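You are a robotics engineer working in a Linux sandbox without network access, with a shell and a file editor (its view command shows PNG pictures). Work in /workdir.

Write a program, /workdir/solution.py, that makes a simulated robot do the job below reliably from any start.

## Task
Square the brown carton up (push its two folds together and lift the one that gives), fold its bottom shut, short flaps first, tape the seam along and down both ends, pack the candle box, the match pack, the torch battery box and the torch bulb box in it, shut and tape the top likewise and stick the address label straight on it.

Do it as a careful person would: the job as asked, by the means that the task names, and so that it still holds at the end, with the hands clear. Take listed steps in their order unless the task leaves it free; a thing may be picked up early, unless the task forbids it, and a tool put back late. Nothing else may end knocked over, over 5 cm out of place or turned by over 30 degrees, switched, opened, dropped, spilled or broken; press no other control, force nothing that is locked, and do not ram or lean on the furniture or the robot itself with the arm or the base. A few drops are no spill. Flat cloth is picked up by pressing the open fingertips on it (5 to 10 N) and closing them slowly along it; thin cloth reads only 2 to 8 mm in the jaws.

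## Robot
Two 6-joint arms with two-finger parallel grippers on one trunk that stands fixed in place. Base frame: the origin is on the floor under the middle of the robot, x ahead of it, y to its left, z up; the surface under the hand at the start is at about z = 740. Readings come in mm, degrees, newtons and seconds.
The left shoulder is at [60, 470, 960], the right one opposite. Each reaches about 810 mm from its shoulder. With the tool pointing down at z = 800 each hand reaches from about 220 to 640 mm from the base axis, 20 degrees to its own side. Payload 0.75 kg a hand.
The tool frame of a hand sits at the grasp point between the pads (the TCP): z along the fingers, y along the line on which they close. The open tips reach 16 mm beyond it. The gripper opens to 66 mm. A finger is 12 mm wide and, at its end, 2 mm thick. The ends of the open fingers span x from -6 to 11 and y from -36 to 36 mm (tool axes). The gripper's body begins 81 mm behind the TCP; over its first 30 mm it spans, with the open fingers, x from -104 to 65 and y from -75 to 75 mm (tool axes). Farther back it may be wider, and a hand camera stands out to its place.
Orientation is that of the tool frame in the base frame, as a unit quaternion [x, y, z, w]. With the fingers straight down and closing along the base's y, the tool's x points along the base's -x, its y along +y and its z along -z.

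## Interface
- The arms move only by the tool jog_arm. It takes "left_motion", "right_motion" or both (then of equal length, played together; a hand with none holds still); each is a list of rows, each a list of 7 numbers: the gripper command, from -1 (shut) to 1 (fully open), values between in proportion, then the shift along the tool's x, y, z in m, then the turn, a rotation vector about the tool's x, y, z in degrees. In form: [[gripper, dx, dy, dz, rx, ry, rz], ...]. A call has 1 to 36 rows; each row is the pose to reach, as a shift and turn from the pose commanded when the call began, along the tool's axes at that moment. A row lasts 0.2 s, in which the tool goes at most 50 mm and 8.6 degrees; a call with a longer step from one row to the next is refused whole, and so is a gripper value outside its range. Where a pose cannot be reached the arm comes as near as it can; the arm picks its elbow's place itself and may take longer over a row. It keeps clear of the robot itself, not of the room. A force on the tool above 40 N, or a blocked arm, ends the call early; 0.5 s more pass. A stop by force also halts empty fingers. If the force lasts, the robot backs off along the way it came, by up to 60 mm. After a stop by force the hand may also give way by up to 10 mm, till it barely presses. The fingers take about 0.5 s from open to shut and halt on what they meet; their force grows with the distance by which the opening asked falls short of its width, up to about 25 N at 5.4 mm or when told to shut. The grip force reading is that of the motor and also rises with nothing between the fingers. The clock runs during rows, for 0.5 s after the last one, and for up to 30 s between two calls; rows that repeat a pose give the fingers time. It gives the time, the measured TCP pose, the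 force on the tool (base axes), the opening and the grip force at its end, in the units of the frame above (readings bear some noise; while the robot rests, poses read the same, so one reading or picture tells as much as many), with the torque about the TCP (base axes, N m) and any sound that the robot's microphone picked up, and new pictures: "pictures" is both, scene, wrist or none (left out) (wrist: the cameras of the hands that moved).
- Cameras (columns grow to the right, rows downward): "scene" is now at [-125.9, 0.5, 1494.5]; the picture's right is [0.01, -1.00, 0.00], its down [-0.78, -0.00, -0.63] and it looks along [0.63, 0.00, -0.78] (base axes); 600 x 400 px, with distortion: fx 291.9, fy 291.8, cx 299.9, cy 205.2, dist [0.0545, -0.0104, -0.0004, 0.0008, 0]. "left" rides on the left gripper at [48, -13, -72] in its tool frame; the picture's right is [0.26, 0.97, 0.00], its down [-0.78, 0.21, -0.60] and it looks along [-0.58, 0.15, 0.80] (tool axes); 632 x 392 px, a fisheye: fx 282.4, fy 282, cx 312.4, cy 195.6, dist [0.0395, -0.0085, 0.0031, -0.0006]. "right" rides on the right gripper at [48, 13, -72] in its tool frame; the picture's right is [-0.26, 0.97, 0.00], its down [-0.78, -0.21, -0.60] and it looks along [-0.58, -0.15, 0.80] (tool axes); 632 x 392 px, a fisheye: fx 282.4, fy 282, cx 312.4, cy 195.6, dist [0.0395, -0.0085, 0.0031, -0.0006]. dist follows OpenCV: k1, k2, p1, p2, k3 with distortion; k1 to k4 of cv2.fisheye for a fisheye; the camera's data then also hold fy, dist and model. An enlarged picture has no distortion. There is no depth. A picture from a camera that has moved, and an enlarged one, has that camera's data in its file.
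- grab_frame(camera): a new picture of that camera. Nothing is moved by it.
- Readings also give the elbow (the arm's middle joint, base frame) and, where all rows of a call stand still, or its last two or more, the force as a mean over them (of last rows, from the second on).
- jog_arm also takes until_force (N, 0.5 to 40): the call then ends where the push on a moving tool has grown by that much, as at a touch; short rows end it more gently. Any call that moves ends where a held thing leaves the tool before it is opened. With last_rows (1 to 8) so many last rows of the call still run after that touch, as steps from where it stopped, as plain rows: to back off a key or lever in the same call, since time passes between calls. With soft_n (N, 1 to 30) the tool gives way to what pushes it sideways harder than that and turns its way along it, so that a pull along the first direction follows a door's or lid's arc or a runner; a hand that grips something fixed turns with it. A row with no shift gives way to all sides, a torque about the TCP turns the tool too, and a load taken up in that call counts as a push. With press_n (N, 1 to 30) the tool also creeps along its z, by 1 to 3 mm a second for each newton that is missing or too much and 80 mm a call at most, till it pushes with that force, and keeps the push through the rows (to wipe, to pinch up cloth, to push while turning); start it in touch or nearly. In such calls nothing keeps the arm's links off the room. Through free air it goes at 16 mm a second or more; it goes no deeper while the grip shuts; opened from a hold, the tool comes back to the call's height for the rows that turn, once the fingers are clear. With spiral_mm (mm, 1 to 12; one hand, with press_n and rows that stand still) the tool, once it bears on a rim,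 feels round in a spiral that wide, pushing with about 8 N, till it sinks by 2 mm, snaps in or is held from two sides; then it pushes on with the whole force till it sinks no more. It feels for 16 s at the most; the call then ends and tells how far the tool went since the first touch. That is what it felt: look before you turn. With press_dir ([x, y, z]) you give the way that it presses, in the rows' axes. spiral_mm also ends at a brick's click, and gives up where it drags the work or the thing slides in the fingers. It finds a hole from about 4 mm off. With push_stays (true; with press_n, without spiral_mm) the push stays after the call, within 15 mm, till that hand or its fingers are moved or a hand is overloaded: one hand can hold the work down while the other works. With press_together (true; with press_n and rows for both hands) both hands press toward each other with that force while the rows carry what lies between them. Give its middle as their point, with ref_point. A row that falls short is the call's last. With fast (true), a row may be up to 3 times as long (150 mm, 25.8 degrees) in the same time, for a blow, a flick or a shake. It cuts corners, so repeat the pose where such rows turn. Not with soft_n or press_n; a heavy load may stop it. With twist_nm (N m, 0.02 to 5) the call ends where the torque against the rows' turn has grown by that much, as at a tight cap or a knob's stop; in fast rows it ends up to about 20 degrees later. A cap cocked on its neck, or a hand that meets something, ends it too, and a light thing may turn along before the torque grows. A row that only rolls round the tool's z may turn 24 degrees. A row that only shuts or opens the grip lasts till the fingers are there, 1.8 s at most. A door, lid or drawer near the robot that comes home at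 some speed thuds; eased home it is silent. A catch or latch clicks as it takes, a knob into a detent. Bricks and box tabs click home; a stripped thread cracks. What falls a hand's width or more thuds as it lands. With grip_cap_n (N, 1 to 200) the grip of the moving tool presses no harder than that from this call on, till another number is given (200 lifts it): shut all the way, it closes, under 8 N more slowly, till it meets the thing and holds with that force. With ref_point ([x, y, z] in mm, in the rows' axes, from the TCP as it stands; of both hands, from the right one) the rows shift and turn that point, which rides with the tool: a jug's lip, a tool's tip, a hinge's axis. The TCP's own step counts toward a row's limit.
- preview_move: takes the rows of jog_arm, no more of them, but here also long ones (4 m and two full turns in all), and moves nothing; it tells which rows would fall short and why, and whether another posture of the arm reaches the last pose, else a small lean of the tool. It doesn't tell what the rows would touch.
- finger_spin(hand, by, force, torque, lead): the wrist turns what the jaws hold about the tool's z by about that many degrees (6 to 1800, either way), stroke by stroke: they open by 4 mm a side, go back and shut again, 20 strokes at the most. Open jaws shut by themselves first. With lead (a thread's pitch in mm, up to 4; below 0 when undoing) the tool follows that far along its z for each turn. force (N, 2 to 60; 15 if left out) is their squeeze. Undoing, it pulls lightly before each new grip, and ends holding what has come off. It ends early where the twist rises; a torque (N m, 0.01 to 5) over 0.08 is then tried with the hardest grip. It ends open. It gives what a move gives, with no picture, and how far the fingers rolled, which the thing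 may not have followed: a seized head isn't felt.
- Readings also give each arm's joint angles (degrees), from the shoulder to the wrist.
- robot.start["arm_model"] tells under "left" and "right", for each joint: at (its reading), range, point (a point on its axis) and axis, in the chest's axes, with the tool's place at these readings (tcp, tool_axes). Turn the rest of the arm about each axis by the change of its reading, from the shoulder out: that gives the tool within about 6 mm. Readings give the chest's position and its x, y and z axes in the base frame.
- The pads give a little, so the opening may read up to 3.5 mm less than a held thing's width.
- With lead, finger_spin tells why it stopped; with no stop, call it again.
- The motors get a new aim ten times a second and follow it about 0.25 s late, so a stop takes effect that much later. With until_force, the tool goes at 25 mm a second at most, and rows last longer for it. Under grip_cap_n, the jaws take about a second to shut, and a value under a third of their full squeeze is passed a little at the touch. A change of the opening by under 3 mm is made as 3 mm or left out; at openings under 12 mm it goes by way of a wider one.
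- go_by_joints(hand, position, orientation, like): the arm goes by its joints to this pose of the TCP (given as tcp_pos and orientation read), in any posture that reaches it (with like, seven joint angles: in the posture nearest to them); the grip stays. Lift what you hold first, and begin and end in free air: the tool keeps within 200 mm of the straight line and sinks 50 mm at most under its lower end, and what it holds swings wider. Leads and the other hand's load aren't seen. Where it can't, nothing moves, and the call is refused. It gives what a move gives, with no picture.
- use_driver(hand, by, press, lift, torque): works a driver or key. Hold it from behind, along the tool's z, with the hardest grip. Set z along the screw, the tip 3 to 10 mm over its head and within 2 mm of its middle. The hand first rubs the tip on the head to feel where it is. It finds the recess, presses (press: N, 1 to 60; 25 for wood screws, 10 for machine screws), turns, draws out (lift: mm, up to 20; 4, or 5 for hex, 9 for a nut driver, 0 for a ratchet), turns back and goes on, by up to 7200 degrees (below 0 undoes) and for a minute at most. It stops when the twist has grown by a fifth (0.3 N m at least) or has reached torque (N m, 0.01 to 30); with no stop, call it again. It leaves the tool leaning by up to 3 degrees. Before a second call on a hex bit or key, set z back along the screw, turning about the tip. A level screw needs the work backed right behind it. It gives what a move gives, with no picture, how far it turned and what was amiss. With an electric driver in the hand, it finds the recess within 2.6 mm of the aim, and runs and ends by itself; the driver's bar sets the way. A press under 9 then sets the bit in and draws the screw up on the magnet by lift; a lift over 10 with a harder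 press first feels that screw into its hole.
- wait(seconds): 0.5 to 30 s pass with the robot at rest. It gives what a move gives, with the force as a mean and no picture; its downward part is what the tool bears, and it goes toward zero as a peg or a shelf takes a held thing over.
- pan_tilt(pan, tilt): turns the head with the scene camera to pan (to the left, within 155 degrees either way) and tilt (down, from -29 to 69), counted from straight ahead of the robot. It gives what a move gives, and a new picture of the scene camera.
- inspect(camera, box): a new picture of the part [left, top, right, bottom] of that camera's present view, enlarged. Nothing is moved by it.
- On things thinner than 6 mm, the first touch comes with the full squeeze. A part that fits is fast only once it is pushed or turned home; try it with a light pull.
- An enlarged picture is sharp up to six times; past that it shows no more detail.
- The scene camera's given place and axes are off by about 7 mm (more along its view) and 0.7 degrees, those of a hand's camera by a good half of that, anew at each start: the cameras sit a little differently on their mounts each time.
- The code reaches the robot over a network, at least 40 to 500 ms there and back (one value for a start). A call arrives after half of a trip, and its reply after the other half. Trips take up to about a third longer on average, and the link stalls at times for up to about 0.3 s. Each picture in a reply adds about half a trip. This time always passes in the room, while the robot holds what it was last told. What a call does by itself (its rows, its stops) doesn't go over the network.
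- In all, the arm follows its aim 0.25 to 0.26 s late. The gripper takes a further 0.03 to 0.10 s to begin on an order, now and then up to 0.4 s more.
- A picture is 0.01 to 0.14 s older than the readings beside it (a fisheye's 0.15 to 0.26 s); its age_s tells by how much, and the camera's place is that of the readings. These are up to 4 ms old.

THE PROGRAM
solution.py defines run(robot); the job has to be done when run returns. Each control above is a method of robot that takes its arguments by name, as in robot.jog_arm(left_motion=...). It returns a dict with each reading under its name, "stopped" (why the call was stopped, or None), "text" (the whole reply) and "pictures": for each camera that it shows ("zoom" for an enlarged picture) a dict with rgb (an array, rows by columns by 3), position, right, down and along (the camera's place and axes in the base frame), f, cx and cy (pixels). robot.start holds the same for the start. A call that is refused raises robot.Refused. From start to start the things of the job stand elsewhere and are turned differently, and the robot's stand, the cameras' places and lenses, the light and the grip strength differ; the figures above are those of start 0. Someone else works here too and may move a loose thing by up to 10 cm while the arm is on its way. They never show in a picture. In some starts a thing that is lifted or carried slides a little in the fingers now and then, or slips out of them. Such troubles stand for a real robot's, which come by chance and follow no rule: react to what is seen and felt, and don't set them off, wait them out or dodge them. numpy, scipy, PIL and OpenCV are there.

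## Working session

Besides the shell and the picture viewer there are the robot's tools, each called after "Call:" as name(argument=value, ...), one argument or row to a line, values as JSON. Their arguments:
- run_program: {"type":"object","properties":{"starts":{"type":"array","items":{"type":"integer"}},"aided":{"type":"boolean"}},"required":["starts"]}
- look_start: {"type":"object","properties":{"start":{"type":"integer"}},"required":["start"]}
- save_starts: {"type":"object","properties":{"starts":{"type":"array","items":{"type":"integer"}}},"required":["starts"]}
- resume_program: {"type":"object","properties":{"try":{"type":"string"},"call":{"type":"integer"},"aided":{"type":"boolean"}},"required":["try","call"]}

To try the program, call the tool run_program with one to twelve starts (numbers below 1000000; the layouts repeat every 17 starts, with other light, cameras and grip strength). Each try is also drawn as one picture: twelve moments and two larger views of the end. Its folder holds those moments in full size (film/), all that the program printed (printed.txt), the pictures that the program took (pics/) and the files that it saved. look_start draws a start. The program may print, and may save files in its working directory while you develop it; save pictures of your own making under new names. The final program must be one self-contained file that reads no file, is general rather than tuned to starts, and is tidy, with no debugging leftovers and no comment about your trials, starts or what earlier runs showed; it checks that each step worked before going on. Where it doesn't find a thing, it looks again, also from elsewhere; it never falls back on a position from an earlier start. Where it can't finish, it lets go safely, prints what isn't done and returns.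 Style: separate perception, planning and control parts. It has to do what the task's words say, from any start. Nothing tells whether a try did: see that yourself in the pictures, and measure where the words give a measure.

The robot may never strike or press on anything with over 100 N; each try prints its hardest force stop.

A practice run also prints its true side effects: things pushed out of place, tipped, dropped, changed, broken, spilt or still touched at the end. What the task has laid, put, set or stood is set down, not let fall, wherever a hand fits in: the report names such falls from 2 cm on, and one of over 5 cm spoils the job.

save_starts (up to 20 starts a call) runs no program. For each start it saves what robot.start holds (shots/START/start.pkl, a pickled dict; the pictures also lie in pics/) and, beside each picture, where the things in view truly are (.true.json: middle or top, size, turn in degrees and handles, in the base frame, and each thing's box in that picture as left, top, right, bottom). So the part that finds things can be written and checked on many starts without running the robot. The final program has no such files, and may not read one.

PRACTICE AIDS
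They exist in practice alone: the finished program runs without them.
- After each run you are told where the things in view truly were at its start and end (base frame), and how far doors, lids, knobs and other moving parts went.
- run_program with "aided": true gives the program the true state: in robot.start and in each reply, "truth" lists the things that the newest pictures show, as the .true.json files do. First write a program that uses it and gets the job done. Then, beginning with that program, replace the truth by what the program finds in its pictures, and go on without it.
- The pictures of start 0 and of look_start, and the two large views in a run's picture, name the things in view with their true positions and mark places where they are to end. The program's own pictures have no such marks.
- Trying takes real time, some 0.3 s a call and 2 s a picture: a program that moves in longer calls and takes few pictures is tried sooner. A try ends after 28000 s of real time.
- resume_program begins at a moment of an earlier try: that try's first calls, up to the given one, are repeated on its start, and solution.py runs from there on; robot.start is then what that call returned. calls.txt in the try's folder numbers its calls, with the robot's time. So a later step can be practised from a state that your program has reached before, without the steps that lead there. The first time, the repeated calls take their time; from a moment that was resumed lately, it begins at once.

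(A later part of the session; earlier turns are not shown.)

```bash
cd /workdir; ls src dev ex; wc -l src/*
```

```text
dev:
a1.py
a2.py
a3.py
c1.py
common.py

ex:
e1.py
e10.py
e11.py
e12.py
e13.py
e14.py
e15.py
e16.py
e17.py
e18.py
e19.py
e2.py
e20.py
e21.py
e22.py
e23.py
e24.py
e25.py
e26.py
e3.py
e4.py
e5.py
e6.py
e7.py
e8.py
e9.py
lib.py
overbend.py

src:
00_base.py
10_arm.py
20_control.py
30_things.py
38_plan.py
39_boxes.py
40_square.py
42_flaps.py
45_tape.py
50_gun.py
55_flip.py
   75 src/00_base.py
   62 src/10_arm.py
  214 src/20_control.py
   62 src/30_things.py
  120 src/38_plan.py
  117 src/39_boxes.py
   28 src/40_square.py
   16 src/42_flaps.py
   85 src/45_tape.py
   19 src/50_gun.py
   50 src/55_flip.py
  848 total
```

```bash
cd /workdir; cat src/00_base.py src/10_arm.py src/20_control.py
```

```text
"""Squares a flat carton up, tapes its bottom, packs four boxes, tapes its top and labels it.

Lengths are in mm and angles in degrees, in the robot's base frame.
Parts: geometry, arm model, control, perception, planning, the steps of the job.
"""
from itertools import product

import cv2
import numpy as np
from scipy.optimize import least_squares
from scipy.spatial.transform import Rotation


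class Failed(Exception):
    """A step did not work."""


# ------------------------------------------------------------------ geometry

def vec(*values):
    return np.array(values, float)


X, Y, Z = np.eye(3)


def unit(v):
    return np.asarray(v, float) / np.linalg.norm(v)


def rot(axis, angle):
    return cv2.Rodrigues(unit(axis) * np.radians(angle))[0]


def rotvec(R):
    return Rotation.from_matrix(R).as_rotvec(degrees=True)


def sin(angle):
    return np.sin(np.radians(angle))


def cos(angle):
    return np.cos(np.radians(angle))


def wrap(angle, period=360):
    return (angle + period / 2) % period - period / 2


def heading(azimuth):
    return vec(cos(azimuth), sin(azimuth), 0)


def azimuth(v):
    return np.degrees(np.arctan2(v[1], v[0]))


def tilt(towards, lean, roll=0):
    """Tool axes: fingers down, then leaning to point towards an azimuth; at roll 0 the jaws are level."""
    return rot(Z, towards) @ rot(Y, -lean) @ np.diag([-1., 1, -1]) @ rot(Z, roll)


def by_tip(point, R, offset=(2.5, 0, 16)):
    """Tool pose that puts the fingertips (or another point of the tool) at a point."""
    return point - R @ offset, R


def shifted(pose, shift):
    return (pose[0] + shift,) + tuple(pose[1:])


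def turned(pose, pivot, R):
    return pivot + R @ (pose[0] - pivot), R @ pose[1]


# ----------------------------------------------------------------- arm model

SHOULDER = {'left': vec(60, 470, 960), 'right': vec(60, -470, 960)}
MIRROR = {'left': vec(-1, 1, 1, -1, 1, -1), 'right': np.ones(6)}
UPPER_ARM, FOREARM, HAND, CRANK = 305.85, 300., 199.7, 11.22
LOWEST = vec(-175, -104, 20, -175, -105, -175)
HIGHEST = vec(175, 70, 178, 175, 126, 175)
STIFFNESS = vec(65, 400, 340, 16, 56, 16)      # N m for a radian between command and joint


def forward(side, q):
    """Tool pose at these joint angles."""
    q = q * MIRROR[side]
    waist = rot(Z, q[0])
    forearm = waist @ rot(Y, q[1] + q[2])
    R = forearm @ rot(Z, q[3]) @ rot(Y, q[4]) @ rot(Z, q[5])
    elbow = SHOULDER[side] + waist @ rot(Y, q[1] + CRANK) @ Z * UPPER_ARM
    return elbow + forearm[:, 2] * FOREARM + R[:, 2] * HAND, R


def postures(side, pose):
    """Joint angles of the two wrist postures that give a pose; a pose too far off is taken at full stretch."""
    d = pose[0] - HAND * pose[1][:, 2] - SHOULDER[side]
    c = (d @ d - UPPER_ARM ** 2 - FOREARM ** 2) / (2 * UPPER_ARM * FOREARM)
    bend = np.degrees(np.arccos(np.clip(c, -1, 1)))
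    lift = np.degrees(np.arctan2(np.hypot(d[0], d[1]), d[2])
                      - np.arctan2(FOREARM * sin(bend), UPPER_ARM + FOREARM * cos(bend)))
    W = (rot(Z, azimuth(d)) @ rot(Y, lift + bend)).T @ pose[1]
    q = vec(azimuth(d), lift - CRANK, bend + CRANK, azimuth(W[:, 2]),
            np.degrees(np.arccos(np.clip(W[2, 2], -1, 1))), azimuth([-W[2, 0], W[2, 1]]))
    flipped = q * (1, 1, 1, 1, -1, 1) + (0, 0, 0, 180, 0, 180)
    return [wrap(x) * MIRROR[side] for x in (q, flipped)]


def inverse(side, pose, near):
    """Joint angles for a pose that follow on from the given ones."""
    return min((near + wrap(q - near) for q in postures(side, pose)), key=lambda q: abs(q - near).sum())


def margin(q):
    """How far the joints are from their ends."""
    return min((q - LOWEST).min(), (HIGHEST - q).min())


def trailing(q, sliding):
    """How far the joints trail their command, from friction (sliding: -1 to 1 a joint) and gravity."""
    elbow = UPPER_ARM * sin(q[1] + CRANK)
    load = (2.26 * elbow + 1.35 * FOREARM * sin(q[1] + q[2])
            + 90 * (sin(q[1] + q[2]) * cos(q[4]) + cos(q[1] + q[2]) * sin(q[4]) * cos(q[3]))) / 1000
    friction = vec(.17, .25 + .7 * abs(load), .45, .18, .2, .17)
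    return sliding * friction + vec(0, -1.23 * load, -.5, 0, 0, 0)


def giving(side, q, force, offset):
    """How far the command must lead the joints for a point of the tool to push with a force."""
    def point(angles):
        p, R = forward(side, angles)
        return p + R @ offset
    levers = np.array([point(q + nudge) - point(q) for nudge in np.eye(6) * .01]) / np.radians(.01)
    return np.degrees(levers @ force / 1000 / STIFFNESS)


# ------------------------------------------------------------------- control

ROWS_PER_CALL, ROW_MM, ROW_DEGREES = 36, 48, 8.3
PARKED = {'left': (vec(340, 400, 1040), tilt(-20, 25)), 'right': (vec(340, -520, 1040), tilt(10, 25))}


def blend(a, b, share):
    """The pose a share of the way from a to b."""
    turn = Rotation.from_rotvec(rotvec(a[1].T @ b[1]) * share, degrees=True).as_matrix()
    return a[0] + (b[0] - a[0]) * share, a[1] @ turn


def steps_between(a, b, mm, degrees):
    return max(1, int(np.ceil(max(np.linalg.norm(b[0] - a[0]) / mm,
                                  np.linalg.norm(rotvec(a[1].T @ b[1])) / degrees) - 1e-6)))


class Arm:
    """One arm: where it is (pose), where it is meant to be (goal) and what it was last told (order)."""

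    def __init__(self, side, reply):
        self.side = side
        self.read(reply)
        self.sliding, self.trim = np.zeros(6), np.zeros(6)
        self.goal = self.pose
        self.order = forward(side, self.q + trailing(self.q, self.sliding))
        self.grip = 1. if self.width > 60 else -1.
        self.push = None        # (force, point of the tool) to keep up while moving in contact

    def read(self, reply):
        get = lambda name: np.array(reply[f'{self.side}_{name}'], float)
        self.pose = get('tcp_pos'), Rotation.from_quat(get('orientation')).as_matrix()
        self.q = inverse(self.side, self.pose, np.delete(get('joint angles'), 2))
        self.force, self.width = get('force'), float(get('width'))

    def point(self, offset=(2.5, 0, 16)):
        """Where the fingertips, or another point of the tool, are read to be."""
        return self.pose[0] + self.pose[1] @ offset

    def error(self):
        return self.pose[0] - self.goal[0]

    def orders(self, poses):
        """Commands that make the joints, which trail them, pass through these poses."""
        q, result = inverse(self.side, self.goal, self.q), []
        for pose in poses:
            before, q = q, inverse(self.side, pose, q)
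            self.sliding = np.clip(self.sliding + (q - before) / .15, -1, 1)
            led = q + trailing(q, self.sliding) + self.trim
            if self.push:
                led += giving(self.side, q, *self.push)
            led[2] = max(led[2], LOWEST[2] - 2)
            result.append(forward(self.side, led))
        return result

    def learn(self):
        """After a move through free air: takes what is left of the error into the trim."""
        miss = inverse(self.side, self.goal, self.q) - self.q
        if abs(self.q[4]) < 15:
            miss[[3, 5]] = 0
        self.trim = np.clip(self.trim + .6 * miss, -1.5, 1.5)

    def rest(self):
        """The robot has made the measured pose its command."""
        self.goal = self.order = self.pose
        self.sliding = np.zeros(6)

    def swing(self, pose, start=None, count=12):
        """Poses along a straight line to a pose, with the wrist joints turning evenly."""
        q0 = self.q if start is None else start
        q1, p0 = postures(self.side, pose)[0], forward(self.side, q0)[0]
        return [(p0 + (pose[0] - p0) * k, forward(self.side, q0 + (q1 - q0) * k)[1])
                for k in np.linspace(0, 1, count + 1)[1:]]


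class Control:
    """Moves both arms along paths. A waypoint is (position, axes) or (position, axes, grip)."""

    def __init__(self, robot):
        self.robot = robot
        self.left, self.right = Arm('left', robot.start), Arm('right', robot.start)

    def other(self, arm):
        return self.right if arm is self.left else self.left

    def call(self, name, **arguments):
        reply = getattr(self.robot, name)(**arguments)
        self.left.read(reply)
        self.right.read(reply)
        return reply

    def send(self, rows, **options):
        """Sends commanded poses, {arm: [(position, axes, grip)]}; returns why they were cut short, or None."""
        count = len(next(iter(rows.values())))
        for first in range(0, count, ROWS_PER_CALL):
            motions = {}
            for arm, poses in rows.items():
                p0, R0 = arm.order
                motions[arm.side + '_motion'] = [
                    [float(x) for x in (grip, *(R0.T @ (p - p0) / 1000), *rotvec(R0.T @ R))]
                    for p, R, grip in poses[first:first + ROWS_PER_CALL]]
            reply = self.call('jog_arm', **motions, pictures='none', **options)
            for arm, poses in rows.items():
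                *arm.order, arm.grip = poses[first:first + ROWS_PER_CALL][-1]
            cut = reply['stopped'] or ('out of reach' if 'short by' in reply['text'] else None)
            if cut or 'press_n' in options:
                for arm in rows:
                    arm.rest()
            if cut:
                return cut
        return None

    @staticmethod
    def sample(paths, starts, mm, degrees):
        """Divides paths of equally many waypoints into steps that the arms take together."""
        result, now = {arm: [] for arm in paths}, {arm: (*starts[arm], arm.grip) for arm in paths}
        for waypoints in zip(*paths.values()):
            count = max(steps_between(now[arm], to, mm, degrees) for arm, to in zip(paths, waypoints))
            for arm, to in zip(paths, waypoints):
                grip = to[2] if len(to) > 2 else now[arm][2]
                result[arm] += [(*blend(now[arm], to, (k + 1) / count), grip) for k in range(count)]
                now[arm] = (to[0], to[1], grip)
        return result

    def move(self, paths, speed=25, turn=6, free=True, pause=0, **options):
        """Follows {arm: waypoints} at so many mm and degrees a row. In free air (free) the arms' trim
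        is learnt; otherwise it is kept, and a goal inside a thing presses on it like a spring."""
        if free:
            for arm in paths:
                arm.goal, arm.push = arm.pose, None
        wanted = self.sample(paths, {arm: arm.goal for arm in paths}, speed, turn)
        orders = {arm: [(*order, step[2]) for order, step in zip(arm.orders(steps), steps)]
                  for arm, steps in wanted.items()}
        rows = self.sample(orders, {arm: arm.order for arm in paths}, ROW_MM, ROW_DEGREES)
        for arm, steps in wanted.items():
            arm.goal = steps[-1][:2]
        cut = self.send({arm: poses + poses[-1:] * pause for arm, poses in rows.items()}, **options)
        if free and not cut:
            for arm in paths:
                arm.learn()
        return cut

    def reach(self, paths, within=2.5, **options):
        """Moves through free air and corrects until the arms are read to be at the last waypoints."""
        for attempt in range(4):
            cut = self.move(paths, **options)
            paths = {arm: path[-1:] for arm, path in paths.items()}
            miss = max(np.linalg.norm(arm.pose[0] - path[0][0]) for arm, path in paths.items())
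            if cut or miss < within or (attempt == 0 and miss > 35):
                break
        if miss > within + 12:
            raise Failed(f'an arm stayed {miss:.0f} mm off its place ({cut})')

    def go(self, paths, **options):
        """A move that must not be cut short."""
        cut = self.move(paths, **options)
        if cut:
            raise Failed(f'a move was cut short: {cut}')

    def travel(self, arm, pose, height, grip=None):
        """Rises to a height, swings over and comes down to a pose."""
        grip = arm.grip if grip is None else grip
        raised = lambda to: shifted(to, Z * max(0, height - to[0][2]))
        over = arm.swing(raised(pose), start=inverse(arm.side, raised(arm.pose), arm.q))
        self.go({arm: [raised(arm.pose), *[(*step, grip) for step in over], pose]}, speed=35, turn=8)

    def park(self, *arms, height=1040):
        """Takes hands out of the way and out of the head camera's view."""
        for arm in arms:
            if np.linalg.norm(arm.pose[0] - PARKED[arm.side][0]) > 30:
                self.travel(arm, PARKED[arm.side], height)

    def lift_off(self, arm, by):
        """Ends a push and withdraws."""
        arm.rest()
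        self.go({arm: [shifted(arm.pose, by)]}, speed=15)

    def track(self, paths, lead=16, **options):
        """Follows waypoints against a load: what an arm lags at one is added to the next, up to the lead."""
        for waypoints in zip(*paths.values()):
            cut = self.move({arm: [shifted(to, np.clip(-arm.error(), -lead, lead))]
                             for arm, to in zip(paths, waypoints)}, free=False, **options)
            if cut:
                raise Failed(f'a push was cut short: {cut}')

    def shift(self, arm, by, **options):
        return self.move({arm: [shifted(arm.goal, by)]}, **options)

    def grip(self, arm, value, rows=3, **options):
        return self.send({arm: [(*arm.order, value)] * rows}, **options)

    def press(self, arm, direction, force, rows=10, **options):
        """Lets the robot creep along a direction until it pushes with this force."""
        way = [float(x) for x in arm.order[1].T @ unit(direction)]
        return self.send({arm: [(*arm.order, arm.grip)] * rows}, press_n=force, press_dir=way, **options)

    def pinch(self, arm):
        """Shuts the jaws; returns whether they hold card."""
        self.grip(arm, -1, 5)
        return 1 < arm.width < 9

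    def creep(self, arm, direction, limit, offset=(2.5, 0, 16), step=3, stall=4.5):
        """Steps along a direction until a point of the tool lags its goal; returns whether it did."""
        lag, before = 0, arm.point(offset) @ direction
        for _ in range(int((limit + stall) / step) + 1):
            if self.shift(arm, direction * step, free=False):
                return True
            now = arm.point(offset) @ direction
            lag, before = max(0, lag + .87 * step - (now - before)), now
            if lag > stall:
                return True
        return False
```

```bash
cd /workdir; cat src/30_things.py src/38_plan.py src/39_boxes.py src/40_square.py src/42_flaps.py
```

```text
# -------------------------------------------------------------------- things

TABLE = 740.
FLAP = 80.                          # from a flap's crease to its edge
HALF_LONG, HALF_WIDE = 117., 82.    # from the carton's middle to the creases of its short and long flaps
BOTTOM_UP, UPRIGHT = 182., 103.     # height of the upper long creases when it stands on its flaps or its bottom


class Frame:
    """A place on the table with a turn: s runs along e1, t along e2, which a carton's skew turns towards e1."""

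    def __init__(self, centre, yaw, skew=0.):
        self.centre, self.yaw, self.skew = vec(centre[0], centre[1], TABLE), yaw, skew
        self.e1, self.e2 = heading(yaw), heading(yaw + 90 - skew)

    def at(self, s, t, height=0):
        return self.centre + s * self.e1 + t * self.e2 + height * Z

    def local(self, point):
        d = point - self.centre
        return vec(d @ self.e1, d @ self.e2, d[2])

    def is_near(self, other, mm, degrees):
        return np.linalg.norm(self.centre - other.centre) < mm and abs(wrap(self.yaw - other.yaw)) < degrees

    def towards(self, other, share):
        return Frame(self.centre + (other.centre - self.centre) * share, self.yaw + (other.yaw - self.yaw) * share)


def on_flap(hinge, out, angle, radius, off=0):
    """A point beside a flap that is folded inward from upright by an angle; off counts from its outer face."""
    return hinge + radius * (Z * cos(angle) - out * sin(angle)) + off * (out * cos(angle) + Z * sin(angle))


BOXES = {'candle box': (50, 115, 36), 'torch bulb box': (40, 70, 34),
         'match pack': (52, 74, 30), 'torch battery box': (54, 60, 31)}


class Block:
    """An upright cuboid on the table: its frame and its size along e1, e2 and up."""

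    def __init__(self, frame, size):
        self.frame, self.size = frame, vec(*size)

    def distance(self, points):
        """How far the nearest of these points is outside it."""
        d = points - self.frame.centre
        return np.max([abs(d @ self.frame.e1) - self.size[0] / 2, abs(d @ self.frame.e2) - self.size[1] / 2,
                       d[:, 2] - self.size[2]], axis=0).min()

    def outline(self):
        return np.array([self.frame.at(s * self.size[0], t * self.size[1])
                         for s in np.linspace(-.5, .5, 5) for t in np.linspace(-.5, .5, 5)])

    def gap(self, other):
        return min(self.distance(other.outline()), other.distance(self.outline()))


BASE_PLATE = Block(Frame((-135, 0), 0), (600, 1600, 93))


# ------------------------------------------------------------------ planning

ARM_REACH = 592.

FINGERS = [(x, y * (35 + (16 - z) / 4), z) for x in (-8, 12) for y in (-1, 1) for z in (16, -4, -30, -55)]
PALM = [*product((-22, 22), (-75, -38, 0, 38, 75), (-81, -111)), *product((-104, -65), (-24, 24), (-81, -135)),
        *product((40, 65), (-30, 30), (-62, -111)), *product((-35, 35), (-35, 35), (-150, -200))]
HAND_POINTS = np.array(FINGERS + PALM, float)


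def freedom(side, pose):
    """Degrees or millimetres that a pose leaves to the arm's limits."""
    stretch = np.linalg.norm(pose[0] - HAND * pose[1][:, 2] - SHOULDER[side])
    q = postures(side, pose)[0]
    return min(margin(q) - 6, ARM_REACH - stretch, stretch - 215)


def clearance(side, pose, blocks):
    """How far the hand and the forearm stay from these blocks and from the robot's base plate."""
    wrist = pose[0] - HAND * pose[1][:, 2]
    q = postures(side, pose)[0] * MIRROR[side]
    forearm = rot(Z, q[0]) @ rot(Y, q[1] + q[2]) @ Z
    points = np.vstack([pose[0] + HAND_POINTS @ pose[1].T,
                        [wrist - k * forearm - 28 * Z for k in range(0, 301, 40)]])
    return min(block.distance(points) for block in [BASE_PLATE, *blocks])


class Grasp:
    """A way to take a box from above by its long sides. The hand leans along the box towards one end;
    for more reach it may be turned or canted against the box, which the closing jaws then set straight."""

    def __init__(self, side, end, lean, roll=0, turn=0, cant=0):
        self.side, self.end, self.lean, self.roll, self.turn, self.cant = side, end, lean, roll, turn, cant

    def holding(self, box, turn=0, cant=0):
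        R = tilt(box.frame.yaw + 90 * self.end + turn, self.lean) @ rot(X, cant) @ rot(Z, self.roll)
        return by_tip(box.frame.at(0, 0, box.size[2] - 22), R, (2.5, 0, 14))

    def taking(self, box):
        return self.holding(box, self.turn, self.cant)

    def cost(self):
        return abs(self.lean - 12) / 2 + abs(self.turn) + 2 * abs(self.cant) + self.roll / 30

    def fits(self, box):
        return box.size[0] / cos(self.turn) + 14 * sin(abs(self.turn)) + 20 * sin(abs(self.cant)) < 59

    def is_free(self, pose, blocks, room):
        return (all(freedom(self.side, shifted(pose, Z * up)) > 0 for up in (0, 70))
                and clearance(self.side, pose, blocks) > room)


def grasps(side):
    choices = product((1, -1), (12, 0, 22, 32, 42), (0, 180), (0, -11, 11, -22, 22, -32, 32), (0, -12, 12))
    return sorted((Grasp(side, *choice) for choice in choices), key=Grasp.cost)


def plan_transfer(side, box, places, blocks):
    """The plainest grasp that takes a box to one of these places, and that place; or None."""
    for room in (10, 3):
        for grasp in grasps(side):
            if grasp.fits(box) and grasp.is_free(grasp.taking(box), blocks, room):
                for place in places:
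                    if grasp.is_free(grasp.holding(Block(place, box.size)), blocks, room):
                        return grasp, place
    return None


class Site:
    """Where the work is done, given the table's near edge, and what stands about."""

    def __init__(self, edge, feeder):
        self.edge, self.feeder, self.boxes = edge, feeder, {}
        # Both hands reach the standing carton here, and the gun can pass over it.
        self.work = Frame((max(355, edge + 95), -190), -43)
        self.blank = Frame((max(355, edge + 75), -235), -87)
        # Here the left hand leaves a box for the right one, pointing to the right shoulder.
        x = max(268, edge + 42)
        relay = vec(x, SHOULDER['right'][1] + np.sqrt(592 ** 2 - (x - SHOULDER['right'][0]) ** 2), 0)
        self.relay = Frame(relay, azimuth(relay - SHOULDER['right']) - 90)
        self.relay_zone = Block(self.relay, (130, 140, 200))
        self.zones = [self.relay_zone, Block(Frame((self.work.centre[0] + 10, -190), 0), (420, 380, 200))]

    def blocks(self, but=None):
        return [self.feeder] + [box for name, box in self.boxes.items() if name != but]

    def carton_blocks(self):
        return [Block(self.work, (240, 170, UPRIGHT + FLAP)), Block(self.work, (234, 280, 165))]

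    def relay_places(self, turns):
        return [Frame(self.relay.centre, self.relay.yaw + turn + half) for turn in turns for half in (0, 180)]

    def parking_places(self, name):
        """Free places for a box on the left, the nearest first, with the box pointing to the left shoulder."""
        box, blocks = self.boxes[name], self.blocks(name)
        spots = sorted((vec(x, y, TABLE) for x in range(int(max(self.edge, 225)) + 55, 481, 25) for y in range(90, 341, 25)),
                       key=lambda spot: np.linalg.norm(spot - box.frame.centre))
        places = [Block(Frame(spot, azimuth(spot - SHOULDER['left']) + 90), box.size) for spot in spots]
        places = [place.frame for place in places if all(place.gap(block) > 32 for block in blocks)
                  and all(place.gap(zone) > 3 for zone in self.zones)]
        return [Frame(place.centre, place.yaw + half) for place in places[:6] for half in (0, 180)]

    def plan_relay(self, name):
        return plan_transfer('left', self.boxes[name], self.relay_places((0, -10, 10)),
                             self.blocks(name) + self.carton_blocks())

    def in_the_way(self):
        return [name for name, box in self.boxes.items()
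                if any(box.gap(zone) < 0 for zone in self.zones) or not self.plan_relay(name)]

    def plan_clearing(self, name):
        """Takes a box to the left, or with the right hand to where the left one gets it."""
        box, blocks = self.boxes[name], self.blocks(name)
        plans = [(plan_transfer('left', box, self.parking_places(name), blocks), 0)]
        if all(self.relay_zone.gap(other) > 0 for other in self.boxes.values()):
            plans.append((plan_transfer('right', box, self.relay_places((0, -20, 20, -45, 45, 90)), blocks), 20))
        plans = [(plan[0].cost() + detour, index, plan) for index, (plan, detour) in enumerate(plans) if plan]
        return min(plans)[2] if plans else None


# ------------------------------------------------------------ the job's steps

BOX_GRIP, FULL_GRIP = 14, 200   # N

# Across the middle of the carton, clear of the short flaps' sweep: s, t, height of the support, the hand's lean.
PACKING = {'torch bulb box': (-28, 0, 7, 8), 'candle box': (23, 0, 7, 8),
           'match pack': (4, -37, 43, 2), 'torch battery box': (4, 40, 43, 15)}


def holds(arm, box):
    return box.size[0] - 6 < arm.width < box.size[0] + 4


def take_box(job, name, plan):
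    """Picks a box up with the grasp that plan(name) gives; returns the arm, the grasp and the planned place."""
    control, site = job.control, job.site
    for _ in range(5):
        box, planned = site.boxes[name], plan(name)
        if not planned:
            raise Failed(f'no hand can get at the {name}')
        grasp, place = planned
        arm = getattr(control, grasp.side)
        control.park(control.other(arm))
        control.travel(arm, shifted(grasp.taking(box), Z * 70), job.travel_height, 1)
        site.boxes[name] = job.eyes.box_under(arm, name, box)
        if site.boxes[name] is None:
            control.park(arm)
            site.boxes[name] = job.eyes.box(name)
            continue
        if not site.boxes[name].frame.is_near(box.frame, 10, 8):
            continue
        box = site.boxes[name]
        control.reach({arm: [shifted(grasp.taking(box), Z * 35)]}, within=1.5, speed=15)
        cut = control.move({arm: [grasp.taking(box)]}, speed=8, free=False)
        if not cut and arm.error()[2] < 6:
            control.move({arm: [(*grasp.taking(box), -1), grasp.holding(box)]}, turn=3, free=False, pause=6, grip_cap_n=BOX_GRIP)
            arms('took ' + name, arm)
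            if holds(arm, box):
                return arm, grasp, place
        control.grip(arm, 1)
        control.lift_off(arm, Z * 70)
        control.park(arm)
        site.boxes[name] = job.eyes.box(name)
    raise Failed(f'the {name} could not be picked up')


def carry(job, arm, box, pose, height):
    """Brings the held box over a pose at this height and sets it down there; returns whether it arrived."""
    control = job.control
    raised = lambda to: shifted(to, Z * (height - to[0][2]))
    over = arm.swing(raised(pose), start=inverse(arm.side, raised(arm.pose), arm.q))
    control.move({arm: [raised(arm.pose), *over]}, speed=22)
    if not holds(arm, box) or np.linalg.norm(arm.pose[0] - raised(pose)[0]) > 20:
        control.grip(arm, 1)
        return False
    control.reach({arm: [shifted(pose, Z * min(60, height - pose[0][2]))]}, within=1.5, speed=15)
    control.move({arm: [shifted(pose, Z * 15)]}, speed=10, free=False)
    control.move({arm: [pose]}, speed=5, free=False, pause=1); arms('set', arm)
    arrived = holds(arm, box) and abs(arm.error()[2]) < 14
    control.grip(arm, min(1, (box.size[0] + 7) / 33 - 1))
    control.move({arm: [shifted(arm.goal, Z * 45)]}, speed=10, free=False)
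    return arrived


def transfer(job, name, plan):
    """Moves a box to another place on the table and finds it there."""
    site = job.site
    arm, grasp, place = take_box(job, name, plan)
    box, there = site.boxes[name], Block(place, site.boxes[name].size)
    way = [Block(box.frame.towards(place, k), (box.size[1], box.size[1], 1)) for k in np.linspace(0, 1, 9)]
    height = 95 if any(site.feeder.gap(step) < 0 for step in way) else 55
    pose = shifted(grasp.holding(there), Z * 1)
    site.boxes[name] = there
    if not carry(job, arm, box, pose, pose[0][2] + height):
        job.control.park(arm)
        site.boxes[name] = job.eyes.box(name)


def clear_work_place(job):
    """Moves the boxes that lie where the carton will be handled."""
    site = job.site
    for _ in range(14):
        names = sorted(site.in_the_way(), key=lambda name: -site.boxes[name].frame.centre[1])
        if not names:
            return
        name = next((name for name in names if site.plan_clearing(name)), None)
        if name is None:
            break
        transfer(job, name, site.plan_clearing)
    raise Failed('the work place could not be cleared')


def pack(job):
    """The left hand brings each box within reach of the right one, which lowers it into the carton."""
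    control, site = job.control, job.site
    for name, (s, t, support, lean) in PACKING.items():
        def plan(name):
            box = site.boxes[name]
            options = [Grasp('right', end, lean) for end in (1, -1)]
            options = [grasp for grasp in options if grasp.is_free(grasp.taking(box), site.blocks(name) + site.carton_blocks(), 0)]
            return (options[0], None) if options else None

        for _ in range(4):
            if plan(name):
                break
            transfer(job, name, site.plan_relay)
        control.park(control.left, height=job.travel_height)
        carton = job.eyes.carton(UPRIGHT, site.work)
        arm, grasp, _ = take_box(job, name, plan)
        box = site.boxes.pop(name)
        place = Frame(carton.at(s, t), carton.yaw + 90 - 90 * grasp.end)
        pose = shifted(grasp.holding(Block(place, box.size)), Z * (support + 5))
        if not carry(job, arm, box, pose, TABLE + UPRIGHT + FLAP + 50):
            raise Failed(f'the {name} did not get into the carton')
        control.park(arm, height=990); peek(carton.at(0, 0, 60), 45); log(name, ii(carton.local(vec(*RB.truth[name]['centre']))), RB.truth[name]['yaw'] - carton.yaw, RB.truth[name]['tilt'])


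FOLDS = -115., 275.     # the flat carton's two folds, from the middle of its front wall
TUBE = 262.             # length of the squared carton with its flaps


def drag_blank(job):
    """Slides the flat carton under the fingertips to where both hands can work on it."""
    control, target = job.control, job.site.blank
    for _ in range(6):
        blank = job.eyes.blank()
        log('blank', blank.centre, blank.yaw)
        if blank.is_near(target, 18, 7):
            return blank

        def hand(arm, frame, s, height):
            point = frame.at(s, 0, height)
            return by_tip(point, tilt(azimuth(blank.at(s, 0) - SHOULDER[arm.side]), 45 if arm is control.left else 15))

        spots, to = {control.left: -70, control.right: 200}, target
        if freedom('left', hand(control.left, blank, -70, 50)) < 0:
            spots, to = {control.right: 80}, Frame(target.centre, blank.yaw)
        for arm, s in spots.items():
            control.travel(arm, hand(arm, blank, s, 28), 880, -1)
        still = {arm: [(*arm.order, -1)] * 10 for arm in spots}
        control.send(still, press_n=4, press_dir=None)
        control.park(*spots)
    raise Failed('the flat carton could not be slid into place')


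def flare(control, carton):
    """Bends both long top flaps outward at once, so that a hand fits between them."""
    sides = {control.left: (1, tilt(carton.yaw - 12, 45)), control.right: (-1, tilt(carton.yaw + 90, 25, 0))}

    def hand(arm, angle, radius, off=7):
        sign, R = sides[arm]
        return (*by_tip(on_flap(carton.at(0, sign * HALF_WIDE, UPRIGHT), sign * carton.e2, -angle, radius, -off), R), -1)

    for arm in sides:
        control.move({arm: [(*pose, -1) for pose in arm.swing(hand(arm, 0, 135, 25))]}, turn=8)
    control.reach({arm: [hand(arm, 0, 100, 25), hand(arm, 0, 58, 25)] for arm in sides}, speed=12); peek(carton.at(0,0,100),70)
    for angles in ((0,20,40),(55,70),(82,)):
        control.track({arm: [hand(arm, angle, 58) for angle in angles] for arm in sides}, speed=7); peek(carton.at(0,0,100),70); arms('flare',*sides)
    control.move({arm: [hand(arm, 50, 58, 15), hand(arm, 30, 100, 25), hand(arm, 20, 150, 25)] for arm in sides}, speed=15)
```

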